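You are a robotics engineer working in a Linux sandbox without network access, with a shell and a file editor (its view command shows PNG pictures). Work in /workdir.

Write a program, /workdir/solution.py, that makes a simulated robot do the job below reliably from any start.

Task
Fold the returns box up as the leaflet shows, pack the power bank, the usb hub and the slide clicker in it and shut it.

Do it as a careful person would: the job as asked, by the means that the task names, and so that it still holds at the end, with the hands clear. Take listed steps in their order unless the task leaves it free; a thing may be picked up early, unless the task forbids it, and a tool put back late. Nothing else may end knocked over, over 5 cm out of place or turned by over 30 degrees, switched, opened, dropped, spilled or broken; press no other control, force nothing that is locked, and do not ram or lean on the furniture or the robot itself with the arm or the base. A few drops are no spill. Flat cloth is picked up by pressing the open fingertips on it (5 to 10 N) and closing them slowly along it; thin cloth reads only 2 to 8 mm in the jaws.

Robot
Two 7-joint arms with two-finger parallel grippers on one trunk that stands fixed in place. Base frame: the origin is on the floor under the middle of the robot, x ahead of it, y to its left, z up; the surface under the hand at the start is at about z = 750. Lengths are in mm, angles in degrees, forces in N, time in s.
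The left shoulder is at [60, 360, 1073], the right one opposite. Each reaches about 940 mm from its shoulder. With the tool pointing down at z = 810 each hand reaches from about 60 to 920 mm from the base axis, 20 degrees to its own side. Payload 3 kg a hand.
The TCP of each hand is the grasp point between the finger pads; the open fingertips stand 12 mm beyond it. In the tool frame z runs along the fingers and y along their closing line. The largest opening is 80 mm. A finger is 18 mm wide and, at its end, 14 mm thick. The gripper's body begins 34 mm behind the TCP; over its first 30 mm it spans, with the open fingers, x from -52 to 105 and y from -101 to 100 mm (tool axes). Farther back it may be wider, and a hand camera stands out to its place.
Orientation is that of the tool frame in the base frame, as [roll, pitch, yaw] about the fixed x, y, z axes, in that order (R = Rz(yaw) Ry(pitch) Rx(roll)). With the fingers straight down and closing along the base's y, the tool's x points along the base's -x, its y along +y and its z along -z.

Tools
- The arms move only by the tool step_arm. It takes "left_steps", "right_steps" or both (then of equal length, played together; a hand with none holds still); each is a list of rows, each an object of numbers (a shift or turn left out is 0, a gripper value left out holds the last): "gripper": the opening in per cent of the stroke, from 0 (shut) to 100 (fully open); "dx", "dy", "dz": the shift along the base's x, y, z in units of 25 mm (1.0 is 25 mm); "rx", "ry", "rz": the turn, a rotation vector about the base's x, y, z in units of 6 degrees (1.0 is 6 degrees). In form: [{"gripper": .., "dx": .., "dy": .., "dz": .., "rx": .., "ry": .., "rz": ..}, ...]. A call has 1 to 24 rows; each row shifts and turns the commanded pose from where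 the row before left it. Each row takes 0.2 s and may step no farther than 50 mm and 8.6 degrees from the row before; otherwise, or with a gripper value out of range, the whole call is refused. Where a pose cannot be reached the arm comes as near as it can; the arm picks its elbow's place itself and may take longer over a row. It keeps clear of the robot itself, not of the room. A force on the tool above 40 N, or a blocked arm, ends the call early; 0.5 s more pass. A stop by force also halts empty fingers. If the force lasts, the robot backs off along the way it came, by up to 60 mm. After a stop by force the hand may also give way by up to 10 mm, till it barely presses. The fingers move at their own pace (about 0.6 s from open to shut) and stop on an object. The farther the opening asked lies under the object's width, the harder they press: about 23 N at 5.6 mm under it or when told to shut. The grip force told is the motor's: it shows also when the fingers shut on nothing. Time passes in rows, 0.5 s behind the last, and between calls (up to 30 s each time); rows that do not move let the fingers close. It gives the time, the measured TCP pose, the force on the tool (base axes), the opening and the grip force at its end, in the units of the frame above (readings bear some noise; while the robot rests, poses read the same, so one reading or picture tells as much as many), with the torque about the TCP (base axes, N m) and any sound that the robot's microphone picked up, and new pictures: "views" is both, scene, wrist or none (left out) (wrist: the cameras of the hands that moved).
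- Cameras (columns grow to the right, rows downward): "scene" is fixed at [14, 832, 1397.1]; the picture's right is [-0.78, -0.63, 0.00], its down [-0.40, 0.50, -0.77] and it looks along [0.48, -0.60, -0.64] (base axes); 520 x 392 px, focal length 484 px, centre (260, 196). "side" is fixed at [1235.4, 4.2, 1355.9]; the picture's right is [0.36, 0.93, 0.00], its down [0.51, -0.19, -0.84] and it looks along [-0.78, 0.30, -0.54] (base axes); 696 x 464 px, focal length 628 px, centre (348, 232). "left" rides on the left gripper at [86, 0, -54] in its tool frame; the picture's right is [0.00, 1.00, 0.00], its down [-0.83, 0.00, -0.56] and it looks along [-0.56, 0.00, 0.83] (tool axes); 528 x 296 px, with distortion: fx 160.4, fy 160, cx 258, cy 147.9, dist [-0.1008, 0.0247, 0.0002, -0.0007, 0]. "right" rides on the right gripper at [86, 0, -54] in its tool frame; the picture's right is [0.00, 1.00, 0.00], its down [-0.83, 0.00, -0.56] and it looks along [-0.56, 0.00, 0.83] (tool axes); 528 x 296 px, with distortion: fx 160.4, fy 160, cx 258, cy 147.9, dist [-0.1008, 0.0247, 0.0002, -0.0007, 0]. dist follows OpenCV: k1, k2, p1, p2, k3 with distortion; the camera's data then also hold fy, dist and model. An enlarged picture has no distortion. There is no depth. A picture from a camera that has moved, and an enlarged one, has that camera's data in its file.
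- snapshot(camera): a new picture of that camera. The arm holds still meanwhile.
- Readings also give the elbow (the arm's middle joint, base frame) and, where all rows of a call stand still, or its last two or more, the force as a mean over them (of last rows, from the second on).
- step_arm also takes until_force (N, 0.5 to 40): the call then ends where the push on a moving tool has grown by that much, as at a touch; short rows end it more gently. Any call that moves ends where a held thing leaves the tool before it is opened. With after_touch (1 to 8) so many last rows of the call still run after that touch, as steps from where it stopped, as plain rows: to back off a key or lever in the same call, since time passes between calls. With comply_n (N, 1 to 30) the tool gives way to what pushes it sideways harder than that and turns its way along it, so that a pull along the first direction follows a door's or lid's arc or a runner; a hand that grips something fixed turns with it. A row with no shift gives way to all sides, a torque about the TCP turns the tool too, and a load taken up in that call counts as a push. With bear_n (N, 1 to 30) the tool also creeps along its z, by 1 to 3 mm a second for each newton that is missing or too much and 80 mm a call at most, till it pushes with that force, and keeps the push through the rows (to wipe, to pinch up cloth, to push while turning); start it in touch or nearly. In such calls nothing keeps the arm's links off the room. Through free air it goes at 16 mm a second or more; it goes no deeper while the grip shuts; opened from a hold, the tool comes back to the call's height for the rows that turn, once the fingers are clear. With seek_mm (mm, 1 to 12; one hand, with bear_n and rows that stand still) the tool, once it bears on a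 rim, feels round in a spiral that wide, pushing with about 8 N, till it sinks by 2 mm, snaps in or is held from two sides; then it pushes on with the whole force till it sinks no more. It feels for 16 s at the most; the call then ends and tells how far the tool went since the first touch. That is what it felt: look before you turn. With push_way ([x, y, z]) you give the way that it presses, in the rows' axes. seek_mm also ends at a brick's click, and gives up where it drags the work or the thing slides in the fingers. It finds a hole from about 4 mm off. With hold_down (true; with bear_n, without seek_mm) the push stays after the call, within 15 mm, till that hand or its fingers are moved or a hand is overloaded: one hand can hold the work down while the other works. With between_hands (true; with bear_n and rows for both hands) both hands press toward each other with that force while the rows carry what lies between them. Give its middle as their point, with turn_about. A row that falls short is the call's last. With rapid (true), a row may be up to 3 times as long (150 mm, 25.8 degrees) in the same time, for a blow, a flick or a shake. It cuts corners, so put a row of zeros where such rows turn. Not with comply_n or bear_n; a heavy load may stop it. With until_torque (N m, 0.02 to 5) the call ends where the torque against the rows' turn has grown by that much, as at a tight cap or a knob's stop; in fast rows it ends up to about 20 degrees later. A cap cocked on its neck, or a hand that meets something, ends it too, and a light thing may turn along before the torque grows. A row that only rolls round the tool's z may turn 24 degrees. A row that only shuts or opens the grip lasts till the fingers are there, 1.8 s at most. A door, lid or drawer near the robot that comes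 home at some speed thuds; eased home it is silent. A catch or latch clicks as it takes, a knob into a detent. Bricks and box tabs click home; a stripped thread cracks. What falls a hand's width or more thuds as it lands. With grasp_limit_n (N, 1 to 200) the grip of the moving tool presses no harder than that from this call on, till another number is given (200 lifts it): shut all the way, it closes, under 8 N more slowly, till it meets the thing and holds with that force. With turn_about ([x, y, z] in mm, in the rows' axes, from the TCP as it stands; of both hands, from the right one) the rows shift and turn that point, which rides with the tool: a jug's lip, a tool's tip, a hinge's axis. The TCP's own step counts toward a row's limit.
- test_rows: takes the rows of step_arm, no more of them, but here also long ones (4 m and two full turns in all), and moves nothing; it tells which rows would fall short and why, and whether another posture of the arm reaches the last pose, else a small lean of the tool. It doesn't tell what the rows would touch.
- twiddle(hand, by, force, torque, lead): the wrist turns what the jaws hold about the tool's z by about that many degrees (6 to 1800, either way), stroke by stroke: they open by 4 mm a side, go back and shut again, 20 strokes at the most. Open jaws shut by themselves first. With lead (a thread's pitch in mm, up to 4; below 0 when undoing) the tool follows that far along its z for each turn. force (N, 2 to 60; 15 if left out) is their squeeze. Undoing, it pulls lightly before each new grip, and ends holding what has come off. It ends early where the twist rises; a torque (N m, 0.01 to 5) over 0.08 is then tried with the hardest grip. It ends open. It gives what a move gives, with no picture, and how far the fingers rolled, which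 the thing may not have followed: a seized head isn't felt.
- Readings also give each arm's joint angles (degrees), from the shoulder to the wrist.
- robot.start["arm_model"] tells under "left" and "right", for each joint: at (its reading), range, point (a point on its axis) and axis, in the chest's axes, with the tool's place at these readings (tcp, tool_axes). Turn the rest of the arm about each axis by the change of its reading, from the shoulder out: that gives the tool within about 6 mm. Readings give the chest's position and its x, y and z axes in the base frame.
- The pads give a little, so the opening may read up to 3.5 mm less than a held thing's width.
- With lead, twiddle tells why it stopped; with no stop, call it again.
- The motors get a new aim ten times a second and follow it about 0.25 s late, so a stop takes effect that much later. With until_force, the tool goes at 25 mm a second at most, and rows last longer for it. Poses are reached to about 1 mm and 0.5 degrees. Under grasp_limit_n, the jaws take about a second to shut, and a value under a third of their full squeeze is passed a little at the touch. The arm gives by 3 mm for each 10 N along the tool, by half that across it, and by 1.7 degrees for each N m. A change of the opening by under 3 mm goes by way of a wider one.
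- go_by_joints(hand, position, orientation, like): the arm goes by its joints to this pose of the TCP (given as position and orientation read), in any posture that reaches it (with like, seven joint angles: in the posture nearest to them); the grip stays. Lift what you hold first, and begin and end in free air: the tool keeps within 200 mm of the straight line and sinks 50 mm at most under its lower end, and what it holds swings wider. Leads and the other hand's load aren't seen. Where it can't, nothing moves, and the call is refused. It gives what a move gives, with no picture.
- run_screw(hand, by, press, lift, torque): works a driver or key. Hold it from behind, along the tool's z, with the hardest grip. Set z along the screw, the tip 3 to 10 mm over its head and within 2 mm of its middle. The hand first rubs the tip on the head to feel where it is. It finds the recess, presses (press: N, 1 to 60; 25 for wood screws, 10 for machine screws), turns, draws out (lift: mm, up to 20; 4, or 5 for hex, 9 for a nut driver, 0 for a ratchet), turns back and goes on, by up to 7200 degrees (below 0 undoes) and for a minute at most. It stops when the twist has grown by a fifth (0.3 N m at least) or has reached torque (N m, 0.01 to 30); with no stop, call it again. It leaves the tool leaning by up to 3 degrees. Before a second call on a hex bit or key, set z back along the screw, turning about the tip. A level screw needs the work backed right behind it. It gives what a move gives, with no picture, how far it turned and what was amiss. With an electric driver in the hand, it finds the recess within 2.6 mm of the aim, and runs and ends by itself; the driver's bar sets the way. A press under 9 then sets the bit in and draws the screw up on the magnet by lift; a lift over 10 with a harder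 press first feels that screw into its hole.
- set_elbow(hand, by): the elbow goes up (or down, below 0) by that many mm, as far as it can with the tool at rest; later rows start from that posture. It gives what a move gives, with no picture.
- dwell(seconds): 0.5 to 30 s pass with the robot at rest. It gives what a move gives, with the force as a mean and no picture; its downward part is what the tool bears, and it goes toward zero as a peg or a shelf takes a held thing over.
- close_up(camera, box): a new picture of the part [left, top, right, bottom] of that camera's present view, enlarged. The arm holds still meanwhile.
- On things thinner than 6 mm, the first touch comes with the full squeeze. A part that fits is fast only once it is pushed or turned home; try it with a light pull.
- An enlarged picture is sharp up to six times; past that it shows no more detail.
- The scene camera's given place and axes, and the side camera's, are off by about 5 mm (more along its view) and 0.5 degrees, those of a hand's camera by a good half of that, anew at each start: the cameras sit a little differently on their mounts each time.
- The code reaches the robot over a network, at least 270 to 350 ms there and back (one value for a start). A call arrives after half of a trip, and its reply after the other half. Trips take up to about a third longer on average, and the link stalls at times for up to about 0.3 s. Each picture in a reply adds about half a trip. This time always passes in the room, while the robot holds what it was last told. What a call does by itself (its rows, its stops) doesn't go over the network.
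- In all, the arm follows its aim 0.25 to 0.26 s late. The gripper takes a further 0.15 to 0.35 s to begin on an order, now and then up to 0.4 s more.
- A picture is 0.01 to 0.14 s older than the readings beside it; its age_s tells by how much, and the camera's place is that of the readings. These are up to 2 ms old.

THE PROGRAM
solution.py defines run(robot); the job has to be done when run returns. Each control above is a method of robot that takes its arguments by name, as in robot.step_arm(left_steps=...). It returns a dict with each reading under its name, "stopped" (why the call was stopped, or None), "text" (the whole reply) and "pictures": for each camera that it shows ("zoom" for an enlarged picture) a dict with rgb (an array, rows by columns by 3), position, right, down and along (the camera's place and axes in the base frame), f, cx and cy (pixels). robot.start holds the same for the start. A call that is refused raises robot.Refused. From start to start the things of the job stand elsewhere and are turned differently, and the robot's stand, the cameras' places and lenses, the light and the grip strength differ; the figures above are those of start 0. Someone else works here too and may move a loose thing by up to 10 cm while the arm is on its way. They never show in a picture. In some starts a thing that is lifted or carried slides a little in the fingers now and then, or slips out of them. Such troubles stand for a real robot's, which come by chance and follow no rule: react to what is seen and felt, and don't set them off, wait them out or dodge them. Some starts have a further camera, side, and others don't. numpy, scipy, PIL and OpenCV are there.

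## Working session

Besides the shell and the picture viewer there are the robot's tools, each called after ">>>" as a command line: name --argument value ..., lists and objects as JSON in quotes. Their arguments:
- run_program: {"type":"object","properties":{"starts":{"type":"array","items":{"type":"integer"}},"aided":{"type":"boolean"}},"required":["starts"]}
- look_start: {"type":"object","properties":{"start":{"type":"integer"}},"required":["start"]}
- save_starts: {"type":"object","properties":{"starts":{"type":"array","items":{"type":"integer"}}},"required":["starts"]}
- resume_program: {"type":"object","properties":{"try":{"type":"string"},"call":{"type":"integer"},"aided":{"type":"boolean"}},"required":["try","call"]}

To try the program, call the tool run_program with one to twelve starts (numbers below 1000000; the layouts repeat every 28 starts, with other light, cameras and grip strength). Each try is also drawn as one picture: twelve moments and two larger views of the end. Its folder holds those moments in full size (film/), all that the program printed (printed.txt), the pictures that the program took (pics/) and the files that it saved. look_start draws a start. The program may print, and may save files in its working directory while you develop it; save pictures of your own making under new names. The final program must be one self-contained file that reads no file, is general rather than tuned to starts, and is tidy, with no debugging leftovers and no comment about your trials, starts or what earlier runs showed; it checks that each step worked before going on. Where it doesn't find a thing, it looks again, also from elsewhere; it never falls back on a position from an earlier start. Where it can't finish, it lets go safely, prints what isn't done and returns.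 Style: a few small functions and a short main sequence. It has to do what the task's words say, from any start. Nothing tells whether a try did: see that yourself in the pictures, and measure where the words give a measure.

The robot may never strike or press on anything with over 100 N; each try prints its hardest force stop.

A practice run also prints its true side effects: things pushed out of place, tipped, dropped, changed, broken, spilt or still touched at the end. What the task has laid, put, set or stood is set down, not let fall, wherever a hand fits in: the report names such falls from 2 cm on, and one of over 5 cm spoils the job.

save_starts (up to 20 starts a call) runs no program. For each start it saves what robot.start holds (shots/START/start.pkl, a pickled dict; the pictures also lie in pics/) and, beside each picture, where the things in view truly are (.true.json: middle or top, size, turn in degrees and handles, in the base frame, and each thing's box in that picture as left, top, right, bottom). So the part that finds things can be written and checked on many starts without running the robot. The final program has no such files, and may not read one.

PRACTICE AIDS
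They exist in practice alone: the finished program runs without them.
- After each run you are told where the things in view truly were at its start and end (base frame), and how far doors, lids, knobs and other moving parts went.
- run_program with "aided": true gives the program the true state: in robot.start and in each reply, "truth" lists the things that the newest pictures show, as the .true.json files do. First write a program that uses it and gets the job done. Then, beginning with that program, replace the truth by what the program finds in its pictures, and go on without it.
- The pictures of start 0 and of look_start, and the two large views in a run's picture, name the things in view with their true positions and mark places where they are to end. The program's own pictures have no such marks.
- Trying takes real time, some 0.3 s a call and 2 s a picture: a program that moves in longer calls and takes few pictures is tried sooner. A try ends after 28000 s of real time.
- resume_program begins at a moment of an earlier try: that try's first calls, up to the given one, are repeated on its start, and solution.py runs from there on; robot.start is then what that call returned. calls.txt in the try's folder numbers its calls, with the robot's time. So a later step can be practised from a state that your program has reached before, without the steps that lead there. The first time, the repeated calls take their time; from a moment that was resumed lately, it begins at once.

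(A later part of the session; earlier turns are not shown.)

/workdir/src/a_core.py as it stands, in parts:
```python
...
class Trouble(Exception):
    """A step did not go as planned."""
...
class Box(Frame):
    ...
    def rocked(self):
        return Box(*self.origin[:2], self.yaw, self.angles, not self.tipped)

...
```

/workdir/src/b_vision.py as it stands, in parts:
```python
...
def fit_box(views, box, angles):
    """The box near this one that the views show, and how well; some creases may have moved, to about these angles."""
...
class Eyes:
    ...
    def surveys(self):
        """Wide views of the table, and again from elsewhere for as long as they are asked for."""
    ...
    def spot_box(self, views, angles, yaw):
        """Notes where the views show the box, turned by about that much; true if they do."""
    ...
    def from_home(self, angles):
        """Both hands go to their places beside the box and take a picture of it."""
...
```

```bash
cd /workdir; cat src/b_vision.py
```

```text
# ---------------------------------------------------------------- seeing

CAMERA = vec(86, 0, -54)
CAMERA_AXES = np.array([[0, 1, 0], [-0.83, 0, -0.56], [-0.56, 0, 0.83]]).T
CELL = 4
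GRID = np.stack([*np.meshgrid(np.arange(160, 1080, CELL), np.arange(-520, 760, CELL), indexing="ij"),
                 np.full((920 // CELL, 1280 // CELL), TABLE)], -1)


def looking(camera, target):
    """The hand's pose that has its camera at that place and the target in view beside the fingers."""
    way = np.subtract(target, camera)
    yaw, slant = heading(way), heading((-way[2], math.hypot(*way[:2]))) - 20
    axes = upright(yaw, -slant * cos_sin(yaw))
    return Pose(camera - axes @ CAMERA, axes, 80)


class Camera:
    """What is learnt of a hand's camera: the errors of its mount and lens, and the table's colour as it shows it."""

    def __init__(self):
        self.error, self.white = np.zeros(7), None


class View:
    """An undistorted picture from a hand's camera."""

    def __init__(self, camera, picture):
        self.camera, self.place = camera, vec(*picture["position"])
        self.axes = np.array([picture[name] for name in ("right", "down", "along")]).T
        self.focal, self.centre = picture["f"], vec(picture["cx"], picture["cy"]) - 0.5
        self.rgb = cv2.GaussianBlur(picture["rgb"].astype(np.float32), (0, 0), 0.5) + 3
        down, right = (np.indices(self.rgb.shape[:2]) - self.centre[::-1, None, None]) / self.focal
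        self.clear = ((down < 0.25) | (abs(right) < 0.32) & (down < 0.7)).astype(np.float32)
        if camera.white is None:
            colours = self.on_table(self.rgb)[(self.on_table(self.clear) > 0.9) & (abs(GRID[..., 0] - 620) < 140)]
            camera.white = np.median(colours[colours[:, 2] > np.percentile(colours[:, 2], 60)], 0)
        self.rgb *= camera.white[1] / camera.white
        table = (abs(self.tints()).max(-1) < 0.05) & (self.rgb[..., 1] > 0.6 * camera.white[1])
        if table.mean() > 0.1:
            self.rgb *= np.median(self.rgb[table][:, 1:2] / self.rgb[table], 0)
        floor = (self.rgb[..., 1] < 0.4 * camera.white[1]) & (self.rgb[..., 0] < 1.12 * self.rgb[..., 1])
        floor = cv2.dilate(cv2.erode(cv2.medianBlur(floor.astype(np.uint8), 3), np.ones((3, 3))), np.ones((11, 11)))
        self.weight = self.clear * (1 - 0.75 * floor).astype(np.float32)

    def project(self, points):
        shift, spin, zoom = np.split(self.camera.error, [3, 6])
        local = ((points - self.place) @ self.axes - shift) @ Rotation.from_rotvec(spin, degrees=True).as_matrix()
        return self.focal * (1 + zoom) * local[..., :2] / np.maximum(local[..., 2:], 5) + self.centre

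    def on_table(self, image, height=0):
        """The image as seen from straight above, on the grid."""
        return cv2.remap(image, self.project(GRID + height * Z).astype(np.float32), None, cv2.INTER_LINEAR)

    def tints(self):
        return np.log(self.rgb[..., :2] / self.rgb[..., 1:])

    def card(self):
        """How much each pixel looks like card, from 0 to 1."""
        red, green, blue = cv2.split(self.rgb)
        share = (red - green) / (0.125 * red + 2)
        olive = np.maximum(0, (green - blue) / (0.2 * green + 2) - 1.3 * share - 0.3)
        return np.clip(np.minimum(1.1 * share - 0.1 - olive, 8 - 2.5 * share), 0, 1)

    def like(self, item):
        """How much each pixel has the item's colour, from 0 to 1."""
        tint = self.tints() / (item.tint @ item.tint)
        along, across = tint @ item.tint, abs(tint @ (item.tint[::-1] * (1, -1)))
        share = np.minimum(1.5 * along - 0.25, 4.5 - 1.5 * along) - np.maximum(0, 1.5 * across - 0.4 - along / 3)
        share = np.clip(share, 0, 1) * (self.rgb.max(-1) > 0.2 * self.camera.white[1])
        return cv2.GaussianBlur(share.astype(np.float32), (0, 0), 0.8)

    def outline(self, solids, fine):
        shapes = np.split(self.project(np.vstack(solids)), np.cumsum([len(solid) for solid in solids[:-1]]))
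        return shadow(shapes, self.clear.shape, fine)


def shadow(shapes, size, fine=1):
    """How much of each pixel the shapes' hulls cover, drawn so many times finer."""
    canvas = np.zeros((size[0] * fine, size[1] * fine), np.uint8)
    for shape in shapes:
        corners = np.clip(((shape + 0.5) * fine - 0.5) * 16, -1e6, 1e6).round().astype(np.int32)
        cv2.fillConvexPoly(canvas, cv2.convexHull(corners), 255, shift=4)
    return cv2.resize(canvas, size[::-1], interpolation=cv2.INTER_AREA).astype(np.float32) / 255


def search(views, masks, solids, yaws, height=0, where=True):
    """The place on the table where the masks look most like these solids from above, and how well."""
    weights = [view.on_table(view.clear, height) / np.sum((GRID - view.place) ** 2, -1) ** 2 for view in views]
    seen = sum(view.on_table(mask, height) * weight for view, mask, weight in zip(views, masks, weights))
    seen = (seen / (sum(weights) + 1e-20)).astype(np.float32)
    half = int(np.abs(np.vstack(solids)[:, :2]).max() * 1.2 / CELL) + 6
    best = (-1, None)
    for yaw in yaws:
        inside = shadow([(solid @ turn(Z, yaw).T)[:, 1::-1] / CELL + half for solid in solids], (2 * half + 1,) * 2, 2)
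        ring = cv2.dilate(inside, np.ones((7, 7))) - inside
        score = cv2.filter2D(seen, -1, inside / inside.sum() - ring / ring.sum(), borderType=cv2.BORDER_CONSTANT) * where
        cell = np.unravel_index(score.argmax(), score.shape)
        if score[cell] > best[0]:
            best = (score[cell], Frame(*GRID[cell][:2], yaw))
    return best


def table_edge(views):
    """The x at which the dark floor gives way to the table."""
    light = sum(view.on_table(view.clear * (view.rgb[..., 1] > 0.5 * view.camera.white[1])) for view in views)
    light = (light / (sum(view.on_table(view.clear) for view in views) + 0.01))[:100, abs(GRID[0, :, 1]) < 360].mean(1)
    return GRID[3 + np.argmax(light[6:] + light[4:-2] - light[2:-4] - light[:-6]), 0, 0]


class Fit:
    """Compares the masks with the outline of a model, whose solids depend on some values."""

    def __init__(self, views, masks, model):
        self.views, self.masks, self.model = views, masks, model

    def misfit(self, values, scale):
        solids, parts = self.model(values), []
        for view, mask in zip(self.views, self.masks):
            part = (view.outline(solids, 3 if scale == 1 else 1) - mask) * view.weight
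            part = cv2.resize(part, None, fx=1 / scale, fy=1 / scale, interpolation=cv2.INTER_AREA)
            parts.append(cv2.GaussianBlur(part, (0, 0), 1).ravel() * (0.4 * scale))
        return np.concatenate(parts)

    def cost(self, values):
        return np.sum(self.misfit(values, 2) ** 2)

    def refine(self, values, spreads, steps, scales):
        """Gauss-Newton from coarse to fine; each value is held near its start by its spread."""
        start, values, free = values, values.copy(), np.flatnonzero(spreads)
        weights = np.diag(1 / spreads[free] ** 2)
        for scale in scales:
            nudges = np.diag(steps * math.sqrt(scale))[free]
            slopes = np.array([(self.misfit(values + nudge, scale) - self.misfit(values - nudge, scale)) / (2 * nudge.sum())
                               for nudge in nudges])
            for _ in range(4):
                pull = slopes @ self.misfit(values, scale) + weights @ (values - start)[free]
                values[free] -= np.linalg.solve(slopes @ slopes.T + weights, pull)
        return values

    def match(self, values, rim):
        """From 0 to 1: how much more the masks are set inside the outline than outside, within that share of its size."""
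        shares = np.zeros((2, 2))
        for view, mask in zip(self.views, self.masks):
            inside = view.outline(self.model(values), 1)
            band = np.ones((2 * int(rim * math.sqrt(inside.sum())) + 5,) * 2)
            sides = inside - cv2.erode(inside, band), cv2.dilate(inside, band) - inside
            shares += [((side * view.clear * mask).sum(), (side * view.clear).sum()) for side in sides]
        within, without = shares[:, 0] / (shares[:, 1] + 50)
        return within - without


def fit_box(views, box, angles):
    """The box near this one that the views show, and how well; some creases may have moved, to about these angles."""
    def model(values):
        return box.changed(dict(zip(angles, values[3:])), Frame(*values[:3]))

    fit = Fit(views, [view.card() for view in views], lambda values: model(values).solids())
    values, count = np.r_[box.origin[:2], box.yaw, list(angles.values())], len(angles)
    undone = np.r_[0, 0, 0, [box[name] - angle for name, angle in angles.items()]]
    steps = np.r_[0.7, 0.7, 0.25, [1.5] * count]
    values = fit.refine(values, np.r_[60, 60, 20, [0] * count], steps, (24, 16, 8, 4))
    values = min((values + share * undone for share in np.arange(0, 1.1, 0.125)), key=fit.cost)
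    for crease in np.eye(3 + count)[3:]:
        values = values + crease * min(range(-100, 30, 10), key=lambda by: fit.cost(values + by * crease) + abs(by) / 3)
    values = fit.refine(values, np.r_[60, 60, 20, [8] * count], steps, (4, 2, 1, 1))
    return model(values), fit.match(values, 0.04)


def fit_item(views, item, place, floor=0):
    fit = Fit(views, [view.like(item) for view in views], lambda values: [item_solid(item, Frame(*values), floor)])
    values = fit.refine(np.r_[place.origin[:2], place.yaw], vec(30, 30, 30), vec(0.5, 0.5, 1), (8, 4, 2, 1))
    return Frame(*values), fit.match(values, 0.14)


def calibrate(views, box, cameras):
    """Finds the two cameras' errors from views of the flat blank."""
    def model(values):
        for camera, error in zip(cameras, values[3:].reshape(2, 7)):
            camera.error = error
        return Box(*values[:3]).solids()

    spreads = np.r_[20, 20, 10, [3, 3, 4, 0.4, 0.4, 0.4, 0.01] * 2]
    steps = np.r_[0.7, 0.7, 0.25, [0.7, 0.7, 1.5, 0.1, 0.1, 0.2, 0.002] * 2]
    fit = Fit(views, [view.card() for view in views], model)
    model(fit.refine(np.r_[box.origin[:2], box.yaw, np.zeros(14)], spreads, steps, (6, 2, 1)))


class Eyes:
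    """Looks with the hands' cameras, and knows the table's near edge and where the things were last seen."""

    def __init__(self, arms):
        self.arms, self.cameras = arms, {hand: Camera() for hand in HANDS}
        self.edge, self.box, self.places = None, Box(0, 0, 0), {}

    def shoot(self, hand, points=None):
        """An enlarged picture of these points, or of all that the hand's camera sees."""
        frame = vec(10, 0, 518, 285)
        if points is not None:
            pose = self.arms.pose(hand)
            local = ((points - pose.point) @ pose.axes - CAMERA) @ CAMERA_AXES
            pixels = 160 * local[:, :2] / local[:, 2:] + (258, 148)
            frame = np.clip(np.r_[pixels.min(0) - 12, pixels.max(0) + 12], (0, 0, 60, 40), (468, 256, 528, 296))
        reply = self.arms.call("close_up", camera=hand, box=frame.round().astype(int).tolist())
        return View(self.cameras[hand], reply["pictures"]["zoom"])

    def surveys(self):
        """Wide views of the table, and again from elsewhere for as long as they are asked for."""
        for x in (530, 620, 450):
            self.arms.travel(self.box.height() + 40, exact=False, left=looking(vec(x, 540, 1170), vec(x, 300, TABLE)),
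                             right=looking(vec(x, -430, 1110), vec(x, -230, TABLE)))
            views = [self.shoot(hand) for hand in HANDS]
            self.arms.travel(exact=False, right=looking(vec(x, -200, 1110), vec(x, 0, TABLE)))
            yield views + [self.shoot("right")]

    def spot(self, views, item, where=None):
        """Notes where the views show the item, on the table or in that part of the grid; true if they do."""
        if where is None:
            where = (GRID[..., 0] > self.edge - 20) & (GRID[..., 1] < 400)
        score, place = search(views, [view.like(item) for view in views], [item_solid(item, Frame(0, 0, 0))],
                              range(-30, 150, 10), 15, where)
        if score > 0.45:
            self.places[item.name] = place
        return score > 0.45

    def spot_box(self, views, angles, yaw):
        """Notes where the views show the box, turned by about that much; true if they do."""
        shape = self.box.changed(angles, Frame(0, 0, 0))
        masks = [view.card() for view in views]
        _, place = search(views, masks, shape.solids(), yaw + np.arange(-88, 89, 8), shape.height() / 3)
        box, match = fit_box(views, self.box.changed(place=place), angles)
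        if match > 0.5:
            self.box = self.box.changed(place=box)
        return match > 0.5

    def find_all(self):
        for views in self.surveys():
            self.edge = table_edge(views)
            if all([self.spot_box(views, {}, 0)] + [self.spot(views, item) for item in ITEMS]):
                return
        raise Trouble("the blank or an item is not to be seen")

    def floor(self, place):
        """How high above the table an item lies at that place: in the tray it lies on the card."""
        return 3 if self.box["wall top"] > 45 and self.box.holds(place.origin[None]) else 0

    def find(self, item):
        """Looks for the item in the tray and on the table, and notes where its neighbours lie now."""
        if self.box["wall top"] > 45 and item in self.packed():
            return
        loose = [other for other in ITEMS if other is item or not self.floor(self.places[other.name])]
        for views in self.surveys():
            if item in [other for other in loose if self.spot(views, other)]:
                return
        raise Trouble(f"the {item.name} is not to be seen")

    def from_home(self, angles):
        """Both hands go to their places beside the box and take a picture of it."""
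        corners = np.vstack(self.box.solids() + self.box.changed(angles).solids())
        middle = (corners.min(0) + corners.max(0)) / 2
        cameras = {"left": vec(440, 520, 1170), "right": vec(440, -340, 1170)}
        poses = {hand: looking(camera, middle + (camera - middle) * (0.12, 0.12, 0)) for hand, camera in cameras.items()}
        over = max(90, corners[:, 2].max() - TABLE + 40)
        try:
            self.arms.travel(over, exact=False, **poses)
        except Trouble:
            self.arms.back_off()
            for hand in HANDS:
                self.arms.travel(over, exact=False, **{hand: poses[hand]})
        self.arms.unwind()
        return [self.shoot(hand, corners) for hand in HANDS]

    def look(self, angles=None):
        """Measures the box anew, after a step that should have brought some creases to these angles."""
        rocks = 25 < self.box["back wall"] < 60
        angles = {name: self.box[name] for name in ("back wall", "lid") if rocks} | (angles or {})
        for _ in range(3):
            views = self.from_home(angles)
            box, match = fit_box(views, self.box, angles)
            if match > 0.6:
                far, self.box = np.linalg.norm(box.origin - self.box.origin) > 25, box
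                if not far:
                    return
            elif rocks and fit_box(views, self.box.rocked(), angles)[1] > match:
                self.box = self.box.rocked()
            elif not any(self.spot_box(views, angles, self.box.yaw) for views in self.surveys()):
                break
        raise Trouble("the box is not to be seen as it should be")

    def calibrate(self):
        views = []
        for hand in HANDS:
            for u in (-120, 120):
                self.arms.travel(exact=False, **{hand: looking(self.box.point(u, 60, 370), self.box.point(-u / 20, 60, 0))})
                views.append(self.shoot(hand, np.vstack(self.box.solids())))
            home = self.from_home({})
        calibrate(views + home, self.box, self.cameras.values())
        self.look()

    def packed(self):
        """The items that a look from above shows lying in the tray."""
        self.arms.travel(exact=False, right=looking(self.box.point(0, -70, 330), self.box.point(0, 0, 0)))
        views = [self.shoot("right", self.box.solids()[0])]
        tray = (abs(self.box.local(GRID))[..., :2] < (SIDE, WALL)).all(-1)
        return [item for item in ITEMS
                if self.spot(views, item, tray) and self.box.holds(item_solid(item, self.places[item.name]))]
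```

```bash
cd /workdir; cat src/c_steps.py
```

```text
# ---------------------------------------------------------------- ways to handle card

OVER_TIPPED = 190


def press(arms, box, hand, u, v, axes, gap=80, force=18, level=3):
    """Holds the card down with the fingertips."""
    on = box.touch((u, v, level), axes, gap, -Z)
    if box.tipped:
        arms.travel(OVER_TIPPED, **{hand: on.shifted(30 * Z)})
        arms.move(mm=4, **{hand: on.shifted(7 * Z)})
    else:
        arms.travel(**{hand: on.shifted(7 * Z)})
    arms.move(mm=1.5, rest=2, **{hand: on.shifted(-4 * Z)})
    arms.bear(hand, force)
    if arms.pose(hand).point[2] < on.point[2] - 5:
        raise Trouble("the fingertips missed the card")


def pinch(arms, hand, pose, gap=50, grip=HARD, over=80):
    """Straddles an upright panel from above and shuts on it."""
    arms.travel(over, **{hand: pose.opened(gap)})
    closing = [pose.opened(g) for g in (50, 38, 26, 16, 8, 0) if g < gap]
    arms.move(rest=2 if grip == HARD else 6, grip=grip, **{hand: closing})
    if not 1 < arms.gap(hand) < 15:
        raise Trouble("the panel is not in the fingers")


def sweep(crease, length, angle, lean, gap, yaw=180, deep=14, bite=0):
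    """The pose whose fingers' sides hold a panel at that angle; the crease's x points outward."""
    along, under, finger = cos_sin(angle), cos_sin(angle - 90), cos_sin(90 - lean)
    x, z = (length - bite) * along + 1.5 * under - deep * (finger if angle < 90 - lean else along)
    axes = upright(yaw, (lean, 0))
    return crease.tip((x, 0, z + 1.5), axes, gap, edge=-9 * np.sign(axes[0, 0]))


def fold(arms, hand, crease, length, start, top, gap, leans, yaw=180, overhangs=False, hold=25, over=62):
    """Takes a panel by its raised or overhanging edge, bends it to `top` and holds it there to set the crease."""
    def at(angle, bite=0):
        lean = np.interp(angle, [100, 150], leans)
        room = length * cos_sin(angle)[1] - 2.5 - 18 * cos_sin(lean)[1]
        return sweep(crease, length, angle, lean, gap, yaw, 14 if overhangs or angle > 45 else min(14, room), bite)

    if start < 40:
        arms.travel(over, **{hand: at(start, -10).shifted(6 * Z)})
        arms.move(mm=2, rest=1, **{hand: [at(start, -10), at(start, 2)]})
    else:
        start -= 15
        arms.travel(over + 13, **{hand: at(start, -3)})
    angle = min(top + 4, 162)
    rise = [at(a, max(0, 1 - (a - start) / 15)) for a in np.arange(start + 3, angle - 2, 4)]
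    arms.move(rest=2, **{hand: rise + [at(angle)]})
    for _ in range(3):
        step = at(top + 1).point - at(top).point
        short = (at(top).point - arms.pose(hand).point) @ step / (step @ step)
        if short < 1.5:
            break
        angle += min(5, short)
        arms.move(mm=2, rest=2, **{hand: at(angle)})
    arms.wait(hold)
    arms.move(**{hand: [at(a) for a in np.arange(top - 5, top / 2 - 6, -6)]})


def slide_blank(arms, box, goal):
    """Slides the flat blank over the table under both hands' fingertips."""
    def at(share, height):
        place = box.toward(goal, share)
        return {"left": place.tip((40, 200, height), upright(-90), 0),
                "right": place.tip((-72, -160, height), upright(90), 0)}

    arms.travel(50, **at(0, 10))
    arms.move(mm=1.5, rest=2, **at(0, -1))
    arms.follow([at(share, -1) for share in (0.25, 0.5, 0.75, 1)], mm=1.8)
    arms.move(mm=5, **at(1, 20))


def slide_tray(arms, box, goal):
    """Takes the tray by its front wall and slides it to the goal."""
    def at(share):
        return box.toward(goal, share).tip((0, -73, 34), upright(180), 0)

    pinch(arms, "right", at(0), 40)
    count = int(abs(goal.yaw - box.yaw) + np.linalg.norm(goal.origin - box.origin) / 2) // 5 + 3
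    arms.move(right=[at(share).shifted(Z) for share in np.linspace(0, 1, count)] + [at(1)])
    arms.let_go("right", 36)


# ---------------------------------------------------------------- folding the box up

def raise_far_panels(arms, box):
    """Pins the far side and far wing and tilts the rest of the blank, which leaves both raised."""
    def at(angle, bite):
        return sweep(box.child(SIDE, 10, 180), 254.6, angle, 25, 70, bite=bite)

    press(arms, box, "left", 124, 150, upright(-180, (8, 0)), force=20)
    arms.travel(right=at(0, -10))
    arms.move(mm=2, rest=1, right=at(0, 1))
    arms.move(right=[at(a, 2) for a in [1, 2, 3, 4.5, *range(6, 45, 2)]])
    arms.wait(8)
    arms.move(right=[at(a, 2) for a in np.linspace(44, 21, 7)])
    arms.move(right=[at(a, 0) for a in np.linspace(19, 0, 8)] + [at(0, -10)],
              left=[arms.aim["left"].shifted(z * Z) for z in range(5, 50, 5)])


def fold_near_side(arms, box):
    press(arms, box, "left", 60, 45, upright(-90, (0, 25)), gap=40, force=21)
    fold(arms, "right", box.child(-SIDE, -10, 180), 51.4, box["near side"], 151, 70, (25, 10), overhangs=True)


def fold_far_side(arms, box):
    press(arms, box, "right", -55, -20, upright(0, (0, -15)), gap=40, force=20)
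    fold(arms, "left", box.child(SIDE, 10), 51.4, box["far side"], 151, 70, (8, 10), yaw=0)


def fold_ear(arms, box, hand, side, end, start):
    """Pinches an ear of an upright side and swings it in."""
    def at(angle):
        cos, sin = cos_sin(angle)
        return box.tip((side * (SIDE - 50 * sin), end * (EAR + 50 * cos), 29), upright(end * (side * angle - 90)), 0)

    pinch(arms, hand, at(start))
    arms.move(**{hand: [at(a) for a in np.linspace(start, 151, 25)[1:]]})
    arms.wait(20)
    arms.move(**{hand: [at(a) for a in np.linspace(151, 90, 9)[1:]]})
    arms.let_go(hand, 30)


def fold_ears(arms, box, hand, end):
    for side, name in ((1, "far"), (-1, "near")):
        angle = box[f"{name} {'front' if end < 0 else 'back'} ear"]
        if angle < 60:
            fold_ear(arms, box, hand, side, end, angle)


def fold_front_ears(arms, box):
    press(arms, box, "left", 0, 215, upright(-90), force=16)
    fold_ears(arms, box, "right", -1)


def fold_back_ears(arms, box):
    press(arms, box, "right", 0, -165, upright(90, (0, -15)), force=16)
    fold_ears(arms, box, "left", 1)


def raise_front(arms, box):
    """Tips the tray back by its far side to get behind the front strip's edge, and raises that."""
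    wall = box.tip((SIDE, 42, 25), upright(-90, (0, 20)), 0)

    def tipped(angle):
        return wall.swung(box.point(0, WALL, 1.5), -box.axes[:, 0], angle)

    def at(angle, bite=0):
        return sweep(box.child(25, -WALL, -90), 107.5, angle, 20, 80, deep=17, bite=bite)

    pinch(arms, "left", wall)
    arms.move(left=[tipped(a) for a in np.linspace(0, 9, 5)])
    arms.travel(right=at(14, -12))
    arms.move(mm=2, rest=1, right=at(14, 2.5))
    arms.move(left=[tipped(a) for a in np.linspace(9, 0, 7)], right=[at(a, 2.5) for a in np.linspace(14, 21, 7)])
    arms.move(rest=3, right=[at(a, max(0, 2.5 - (a - 21) / 15)) for a in np.linspace(24, 82, 17)])
    arms.move(right=[at(a) for a in np.linspace(80, 38, 7)] + [at(38, -20)])
    arms.let_go("left", 50)


def strip_way(angle):
    """The v and z of the way in which a panel of the front strip points, when turned up by this angle."""
    return cos_sin(180 - angle)


def jaws(box, inner, lean, gap):
    """The hand astride the front wall, leaning toward the lid, with its inner fingertip at that v and z."""
    return box.tip((0, *(inner - cos_sin(-lean) * gap / 2)), upright(0, (0, lean)), gap)


def behind(box, wall):
    """The inner finger's back against the end of the strip when the front wall stands at this angle."""
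    inner = wall + box["wall top"] + box["inner wall"]
    end = HIGH * strip_way(wall) + 6.8 * strip_way(wall + box["wall top"]) + 49.6 * strip_way(inner)
    v, z = end + 1.5 * strip_way(inner - 90) - 13.5 * strip_way(max(90, inner))
    return box.tip((0, v - WALL - 48, z), upright(0), 60)


def astride(box, wall, gap=80, clear=0):
    """The outer fingertip behind the top of the front wall when that stands at this angle."""
    top = vec(-WALL - clear, 1.5) + HIGH * strip_way(wall) + 1.5 * strip_way(wall - 90)
    return jaws(box, top - 13 * strip_way(max(66, wall)) + gap * cos_sin(32), -32, gap)


def rolling(box, angle, gap):
    """The inner fingertip on the inner wall when that points at this angle."""
    crease = vec(np.interp(angle, [150, 190], [-WALL - 12, -WALL]), 52.6) + 6.8 * strip_way(min(188, angle / 2 + 75))
    pad = crease + np.interp(angle, [195, 235], [35, 41]) * strip_way(angle) + 0.5 * strip_way(angle - 90)
    return jaws(box, pad, np.interp(angle, [216, 243], [0, 20]), gap)


def squeezing(box, gap):
    """The leaning hand with its outer finger on the upright front wall."""
    return jaws(box, vec(-86.8, 28.5) + gap * cos_sin(-20), 20, gap)


def roll_front(arms, box):
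    """Pushes the front wall up from however it stands, rolls the inner wall over the ears and locks it."""
    start, bend = box["front wall"], box["wall top"] + box["inner wall"]
    press(arms, box, "left", 0, 180, upright(-90, (0, 20)), force=20)
    if start > 80:
        arms.travel(right=squeezing(box, 36).opened(52))
    elif bend > 75:
        arms.travel(120, right=astride(box, start, clear=16))
        arms.move(mm=3, rest=3, right=[astride(box, a) for a in np.linspace(start, 90, 4)]
                  + [astride(box, 90, gap) for gap in range(75, 38, -6)])
        arms.move(mm=2, deg=2.5, rest=3, right=[rolling(box, a, 39) for a in (218, 225, 231, 237, 243)])
    else:
        arms.travel(120, right=behind(box, start - 8))
        arms.move(rest=1, right=[behind(box, a) for a in np.linspace(start, 86, 9)]
                  + [rolling(box, a, 60) for a in np.arange(90 + max(0, bend), 196, 7)])
        arms.move(mm=2, deg=2.5, rest=3,
                  right=[rolling(box, a, np.interp(a, [195, 229], [60, 39.5])) for a in range(201, 244, 7)])
    if arms.force("right")[2] < 10:
        arms.correct("right")
    pinch_tabs(arms, box)


def squeeze(arms, box, push):
    """Shuts the jaws on the rolled wall bit by bit, the hand following with that push; true if it came together."""
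    arms.move(mm=3, rest=1, right=squeezing(box, arms.gap("right")).opened(None))
    gap, give, inward = 100, 0, box.axes[:, 1]
    while 17.5 < arms.gap("right") < gap - 1.5:
        gap = arms.gap("right")
        give += (arms.force("right") @ inward - push) / 4
        goal = squeezing(box, max(gap - 7, 18)).shifted(give * inward)
        with suppress(Slip):
            arms.move(mm=1.5, rest=4, right=goal.opened(gap - 9 if gap > 25 else 0))
    return arms.gap("right") <= 17.5


def pinch_tabs(arms, box):
    """Squeezes the inner wall upright and, with a lighter grip, draws its tabs down into their slots."""
    for push in (0, 2, 4, 7, 10):
        with suppress(Slip):
            if squeeze(arms, box, push):
                arms.move(rest=4, right=arms.aim["right"].opened(0))
                arms.move(rest=3, grip=10, right=arms.aim["right"])
                arms.move(mm=1, rest=2, right=arms.aim["right"].shifted(-9 * Z))
        arms.move(rest=3, grip=HARD, right=arms.aim["right"].opened(arms.gap("right") + 4))
        if arms.clicks >= 2:
            break
    arms.move(rest=3, right=squeezing(box, 36).shifted(4 * Z))
    arms.let_go("right", 70)


def seat_tabs(arms, box):
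    """Presses on the top of the front wall till its tabs click home."""
    arms.travel(right=box.tip((0, -72, 62), upright(90), 70))
    arms.move(mm=1.5, rest=2, until=18, right=box.tip((0, -72, 44), upright(90)))
    arms.move(mm=10, right=arms.aim["right"].shifted(30 * Z))


def raise_flap(arms, box):
    """Pins the flap and tilts the rest of the box, held lightly by its near side, which leaves the flap raised."""
    side = box.tip((-SIDE, -35, 28), upright(90, (0, -18)), 0)

    def at(angle):
        return side.swung(box.point(0, FLAP, 1.5), -box.axes[:, 0], angle).shifted(box.axes[:, 1] * angle / 30)

    press(arms, box, "left", 0, 289, upright(-90, (0, 25)))
    pinch(arms, "right", side, grip=9)
    arms.move(right=[at(a) for a in np.linspace(0, 46, 24)])
    arms.wait(8)
    arms.move(right=[at(a) for a in np.linspace(46, 12, 15)])
    arms.move(right=[at(a) for a in np.linspace(11, 0, 10)],
              left=[arms.aim["left"].shifted(z * Z) for z in range(5, 55, 5)])
    arms.let_go("right", 50)


def raise_back(arms, box):
    """Swings back wall and lid upright by the flap's raised edge, and lets them spring back."""
    def at(wall, lid, bite=0):
        v, z = HIGH * cos_sin(wall) + (FLAP - 127.7) * cos_sin(wall + lid)
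        angle, lean = wall + lid + box["flap"], np.interp(wall, [0, 15], [12, 22])
        room = z + 42.4 * cos_sin(angle)[1] - 2.5 - 18 * cos_sin(lean)[1]
        return sweep(box.child(0, WALL + v, 90), 42.4, angle, lean, 80, deep=min(16, room), bite=bite).shifted(z * Z)

    wall, lid = box["back wall"], box["lid"]
    press(arms, box, "right", 0, -75, upright(90, (0, -40)), force=16, level=54)
    arms.travel(box.height() + 10, left=at(wall, lid, -12).shifted(6 * Z))
    arms.move(mm=2, rest=1, left=[at(wall, lid, -12), at(wall, lid, -5)])
    arms.move(mm=0.8, until=3, left=at(wall, lid, 5))
    touch = (at(wall, lid).point - arms.pose("left").point) @ box.axes[:, 1]
    rise = [at(wall + a, max(lid, min(a, 9)), touch + np.interp(a, [0, 4, 20, 60], [0.5, 2.5, 2.5, 0]))
            for a in np.r_[0.3, 0.8, 1.5, 2.5, 4, 6, 9:90 - wall:4]]
    arms.move(rest=2, left=rise + [at(90, 14), at(90, 22)])
    arms.wait(20)
    arms.move(left=[at(a, 6) for a in np.linspace(90, 38, 14)] + [at(38, 6, -20)])
    arms.move(mm=10, right=arms.aim["right"].shifted(30 * Z), left=arms.aim["left"].shifted(70 * Z))


def rock(arms, box):
    """Holds the box lightly by its near side and rocks it from its base onto its back wall, or back again."""
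    def at(angle):
        return box.tip((-SIDE, -15, 32), upright(90, (0, -18)), 0).swung(box.point(0, WALL, 1.5), -box.axes[:, 0], angle)

    pinch(arms, "right", at(box["base"]), grip=9, over=OVER_TIPPED)
    arms.move(right=[at(a) for a in np.linspace(box["base"], 0 if box.tipped else 35, 18)])
    arms.let_go("right", 50)


def fold_on_lid(arms, *how, **more):
    """Folds a panel of the held lid; the hands then rise slowly, so that the tipped box does not rock over."""
    fold(arms, *how, over=OVER_TIPPED, **more)
    arms.move(mm=3, **{hand: arms.aim[hand].shifted(24 * Z) for hand in HANDS})


def fold_far_wing(arms, box):
    """The wings are bent only just past upright: their spring is what holds the lid shut."""
    press(arms, box, "right", -38, 222, upright(0, (-20, 0)), gap=60)
    fold_on_lid(arms, "left", box.child(WING, 214), 44, box["far wing"], 100, 30, (8, 8), hold=10)


def fold_near_wing(arms, box):
    press(arms, box, "left", 56, 262, upright(-90, (0, 22)), gap=24, force=20)
    fold_on_lid(arms, "right", box.child(-WING, 210, 180), 44, box["near wing"], 102, 20, (25, 25), overhangs=True, hold=10)


def fold_flap(arms, box):
    """The flap is bent nearly double, so that it stays turned in enough to pass the front wall."""
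    press(arms, box, "right", 0, 160, upright(90, (0, -5)))
    fold_on_lid(arms, "left", box.child(0, FLAP, 90), 42.4, box["flap"], 165, 70, (10, 23))


# ---------------------------------------------------------------- shutting it

def tuck_lid(arms, box):
    """Pushes both wings in and carries the lid down between the fingertips."""
    def at(wall, lid, share=1, clear=0):
        poses = {}
        for hand, side, name in zip(HANDS, (-1, 1), ("near wing", "far wing")):
            angle = box[name] + share * (97 - box[name])
            out, depth = 23 * cos_sin(angle) + 1.5 * cos_sin(angle - 90)
            v, z = (WALL, 1.5) + HIGH * cos_sin(wall) + 116 * cos_sin(wall + lid) + depth * cos_sin(wall + lid + 90)
            axes = turn(Z, 15 * side) @ upright(90, (45 * side, 0))
            poses[hand] = box.touch((side * (WING + out + clear), v, z), axes, 0, -side * X)
        return poses

    start = box["back wall"], box["lid"]
    way = np.array([start, (start[0] + 14, start[1] + 4), (76, 27), (84, 35), (85, 48), (83, 66), (81, 84)])
    arms.travel(230, **at(*start, 0, 30))
    arms.follow([at(*start, 0, 2)], mm=7)
    arms.follow([at(*start, share) for share in np.linspace(0, 1, 10)], rest=2)
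    arms.follow([at(*(a + share * (b - a))) for a, b in zip(way, way[1:]) for share in np.linspace(0, 1, 7)[1:]], rest=1)
    arms.follow([at(*way[-1], 1, 30)], mm=4)


def guide_flap(arms, box):
    """One fingertip holds the lid while the other pushes the flap off the front wall and starts it down inside."""
    inward = box.axes @ vec(0, *cos_sin(9))
    arms.travel(110, right=box.tip((0, -37, 81), upright(180, (0, -9)), 80))
    arms.move(mm=1.5, until=4, right=arms.aim["right"].shifted(-18 * Z))
    arms.bear("right", 10)
    for gap in (75, 70, 65, 61):
        with suppress(Slip):
            arms.move(mm=1.5, rest=1, right=arms.aim["right"].shifted(2.3 * inward).opened(gap))
    with suppress(Slip):
        arms.move(mm=1, rest=1, until=10, right=arms.aim["right"].shifted(-6 * Z))
    arms.let_go("right", 72)


def push_lid(arms, box):
    """Pushes the lid down; false if its flap comes to stand on the front wall."""
    arms.travel(130, right=box.tip((0, -52, 100), upright(90), 80))
    arms.move(mm=2.5, rest=2, until=12, right=box.tip((0, -52, 53.5), upright(90)))
    return arms.pose("right").point[2] < TABLE + 92


def press_lid(arms, box):
    """Brings the lid level with the walls and holds it there to set the creases."""
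    if not push_lid(arms, box):
        guide_flap(arms, box)
        push_lid(arms, box)
    arms.wait(10)
    arms.move(mm=4, right=arms.aim["right"].shifted(30 * Z))
```

```bash
cd /workdir; cat mk.sh pr.sh; cat dev/w2.py dev/o5.py dev/f2.py dev/x1.py; ls runs | tail -20
```

```text
#!/bin/bash
cat "$@" > /workdir/solution.py && python3 -m py_compile /workdir/solution.py
#!/bin/sh
# pr.sh RUNPREFIX [from-pattern] [width]
for d in runs/$1*; do echo $d; sed -e "s/'//g" -e 's/\.0,/,/g; s/  */ /g' $(ls $d/out.txt $d/printed.txt 2>/dev/null | head -1) | sed -n "/${2:-.}/,\$p" | cut -c1-${3:-170}; done

# ---- dev wrapper: logs truth beside the estimates
import pickle
np.set_printoptions(precision=1, suppress=True, linewidth=200)
JOINTS=False; T={}; LOG=[]; N=[0]; TAG=['start']; PICS=[]; MOVES=[]
def note(r):
    for t in r.get('truth') or []: T[t['name'].replace('returns box ','').replace('left ','near ').replace('right ','far ').replace('lid w','w').replace('lid f','f')]=t
_call=Arms.call
def _c(self,control,**a):
    r=_call(self,control,**a); note(r); N[0]+=1
    if control in('step_arm','go_by_joints','dwell'): MOVES.append((TAG[0],N[0],control,a,{k:v for k,v in r.items() if k not in('pictures','truth')},{h:self.aim[h].point for h in HANDS}))
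    if control=='close_up': PICS.append((a['camera'],r['pictures']['zoom']))
    return r
Arms.call=_c
def tbox():
    b=T['returns box']; return Box(*b['centre'][:2],b['yaw'],{k:T[k]['now'] for k in PANELS if k in T})
def rec(eyes,tag):
    LOG.append(dict(tag=tag,n=N[0],views=list(PICS),T=dict(T),est=(eyes.box.origin,eyes.box.yaw,eyes.box.angles),cams={h:(c.error,c.white) for h,c in eyes.cameras.items()})); PICS.clear()
    pickle.dump(LOG,open('log.pkl','wb')); pickle.dump(MOVES,open('moves.pkl','wb'))
_look=Eyes.look
def _l(self,angles=None):
    old=self.box
    try: _look(self,angles)
    finally: rec(self,TAG[0])
    b=self.box; t=tbox() if 'returns box' in T else b
    print(TAG[0],N[0],round(self.arms.reading['clock']),b.origin[:2],round(b.yaw,1),'err',(b.origin-t.origin)[:2],' '.join(f"{''.join(w[0] for w in k.split()) if ' ' in k else k}:{b[k]:.0f}/{t[k]:.0f}" for k in PANELS if k in (angles or {}) or abs(b[k]-old[k])>6 or abs(b[k]-t[k])>12),'clk',self.arms.clicks,*([[round(self.arms.reading[h+'_joint angles'][k]) for k in(0,1,2,4)] for h in HANDS] if JOINTS else []))
Eyes.look=_l
def wrap(cls,name):
    f=getattr(cls,name)
    def g(self,*a):
        try: r=f(self,*a)
        finally: rec(self,name)
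        print(name,N[0],self.edge,{k[:5]:np.r_[p.origin[:2],p.yaw].round().tolist() for k,p in self.places.items()},len(r) if name=='packed' else ''); return r
    setattr(cls,name,g)
for n in('find','find_all','packed'): wrap(Eyes,n)
_fi=fit_item
def fit_item(v,item,place,floor=0):
    p,m=_fi(v,item,place,floor); print(' hover',item.name,N[0],round(m,2),(p.origin-place.origin)[:2],(p.origin-T[item.name]['centre'])[:2] if item.name in T else ''); return p,m
_attempt=attempt
SPY={}
def attempt(step,arms,*a):
    TAG[0]=step.__name__; old=arms.move
    if step.__name__ in SPY:
        hand,keys=SPY[step.__name__]; box=a[0]
        def mv(*aa,**k):
            r=old(*aa,**k)
            if hand in k:
                if T: arms.call('snapshot',camera='scene')
                p=arms.pose(hand); b=tbox() if T else box
                print('  ',N[0],'tip',box.local(p.point+12*p.axes[:,2])[1:],'gap',arms.gap(hand),arms.reading[hand+'_grasp_force'],'F',(arms.force(hand)@box.axes)[1:],np.array([b[k] for k in keys]),box.local(b.origin)[:2],arms.clicks)
            return r
        arms.move=mv
    try: return _attempt(step,arms,*a)
    finally: arms.move=old

_l2 = Eyes.look
def _l3(self, angles=None):
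    _l2(self, angles)
    if TAG[0] in ('raise_back', 'rock', 'fold_far_wing', 'fold_near_wing', 'fold_flap') and T:
        self.arms.call('snapshot', camera='scene')
        S = dict(zip(PANELS, self.box.solids()))
        print('   errs', *[(k, (S[k].mean(0) - T[k]['centre'])) for k in ('lid', 'back wall', 'wall top') if k in T], 'bw', round(self.box['back wall']), T['back wall']['now'], 'lid', round(self.box['lid']), T['lid']['now'], 'true tilt', round(math.degrees(math.asin(np.clip((T['returns box']['centre'][2] - 751.5) / 76.5, -1, 1)))))
Eyes.look = _l3
_wait = Arms.wait
def _w(self, s):
    _wait(self, s)
    if TAG[0] in ('raise_back', 'fold_far_wing', 'fold_near_wing', 'fold_flap') and T:
        self.call('snapshot', camera='scene')
        if 'side' in self.robot.start['pictures']: self.call('snapshot', camera='side')
        print('   hold', N[0], self.force('left'), self.force('right'), {k: T[k]['now'] for k in ('back wall', 'lid', 'flap', 'near wing', 'far wing') if k in T}, 'z', T['returns box']['centre'][2])
Arms.wait = _w

_p=print; OUT=open('out.txt','w')
def print(*a):
    _p(*a,file=OUT); OUT.flush()
    if isinstance(a[0],str) and (a[0].endswith('.') or ': ' in a[0]): _p(a[0][:130])

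def state(arms, tag=''):
    arms.call('snapshot', camera='scene')
    if 'side' in arms.robot.start['pictures']: arms.call('snapshot', camera='side')
    c = T['returns box']['centre']; tilt = math.degrees(math.asin(np.clip((c[2] - 751.5) / 76.5, -1, 1)))
    b = tbox(); shift = b.axes[:, 1] * 76.5 * (1 - cos_sin(tilt)[0])
    box = Box(*(b.origin - shift)[:2], b.yaw, {**b.angles, 'base': tilt if tilt > 3 else 0})
    _p(tag, box.origin[:2], round(box.yaw, 1), 'tilt', round(tilt), 'bw', box['back wall'], 'lid', box['lid'], 'flap', box['flap'], 'F', arms.force('right'), arms.reading['right_wrist_torque'])
    return box

def run(robot):
    arms = Arms(robot); eyes = Eyes(arms); note(robot.start)
    for tilt in (42, 36, 32):
        box = state(arms, 'start'); eyes.box = box
        def at(angle):
            return box.tip((-SIDE, -15, 32), upright(90, (0, -18)), 0).swung(box.point(0, WALL, 1.5), -box.axes[:, 0], angle)
        if box.tipped():
            rock(arms, box, 0); box = state(arms, 'back'); eyes.box = box; eyes.from_home({})
        pinch(arms, "right", at(0), grip=9, over=OVER_TIPPED); state(arms, 'pinched')
        arms.move(right=[at(a) for a in np.linspace(0, tilt, 20)]); state(arms, f'rocked {tilt}')
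        arms.move(rest=3, grip=HARD, right=arms.aim['right'].opened(50)); state(arms, 'opened')
        arms.move(mm=15, right=arms.aim['right'].shifted(45 * Z)); state(arms, 'up')
        eyes.from_home({'base': 44}); state(arms, 'home')
071_start1017
071_start1023
072_start1024
072_start1025
072_start1026
072_start1027
072_start1028
072_start1029
072_start1030
072_start1031
072_start1032
072_start1033
072_start1034
072_start1035
073_start7
074_start0
074_start7
074_start9
075_start9
076_start9
```

```bash
cd /workdir; python3 - <<'E'
p='src/b_vision.py'; s=open(p).read()
old=s[s.index('        rocks = 25 < self.box["back wall"] < 60'):s.index('        raise Trouble("the box is not to be seen as it should be")')]
new='''        rocks = 25 < self.box["back wall"] < 60
        angles = {name: self.box[name] for name in ("back wall", "lid") if rocks} | (angles or {})
        for _ in range(3):
            views = self.from_home(angles)
            guesses = (self.box, self.box.rocked()) if rocks else (self.box,)
            box, match = max((fit_box(views, guess, angles) for guess in guesses), key=lambda fit: fit[1])
            if match > 0.6:
                far, self.box = np.linalg.norm(box.origin - self.box.origin) > 25, box
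                if not far:
                    return
            elif not any(self.spot_box(views, angles, self.box.yaw) for views in self.surveys()):
                break
'''
s=s.replace(old,new); open(p,'w').write(s)
E
./mk.sh src/*.py dev/w2.py dev/o5.py dev/f2.py
```

```text
(no output)
```

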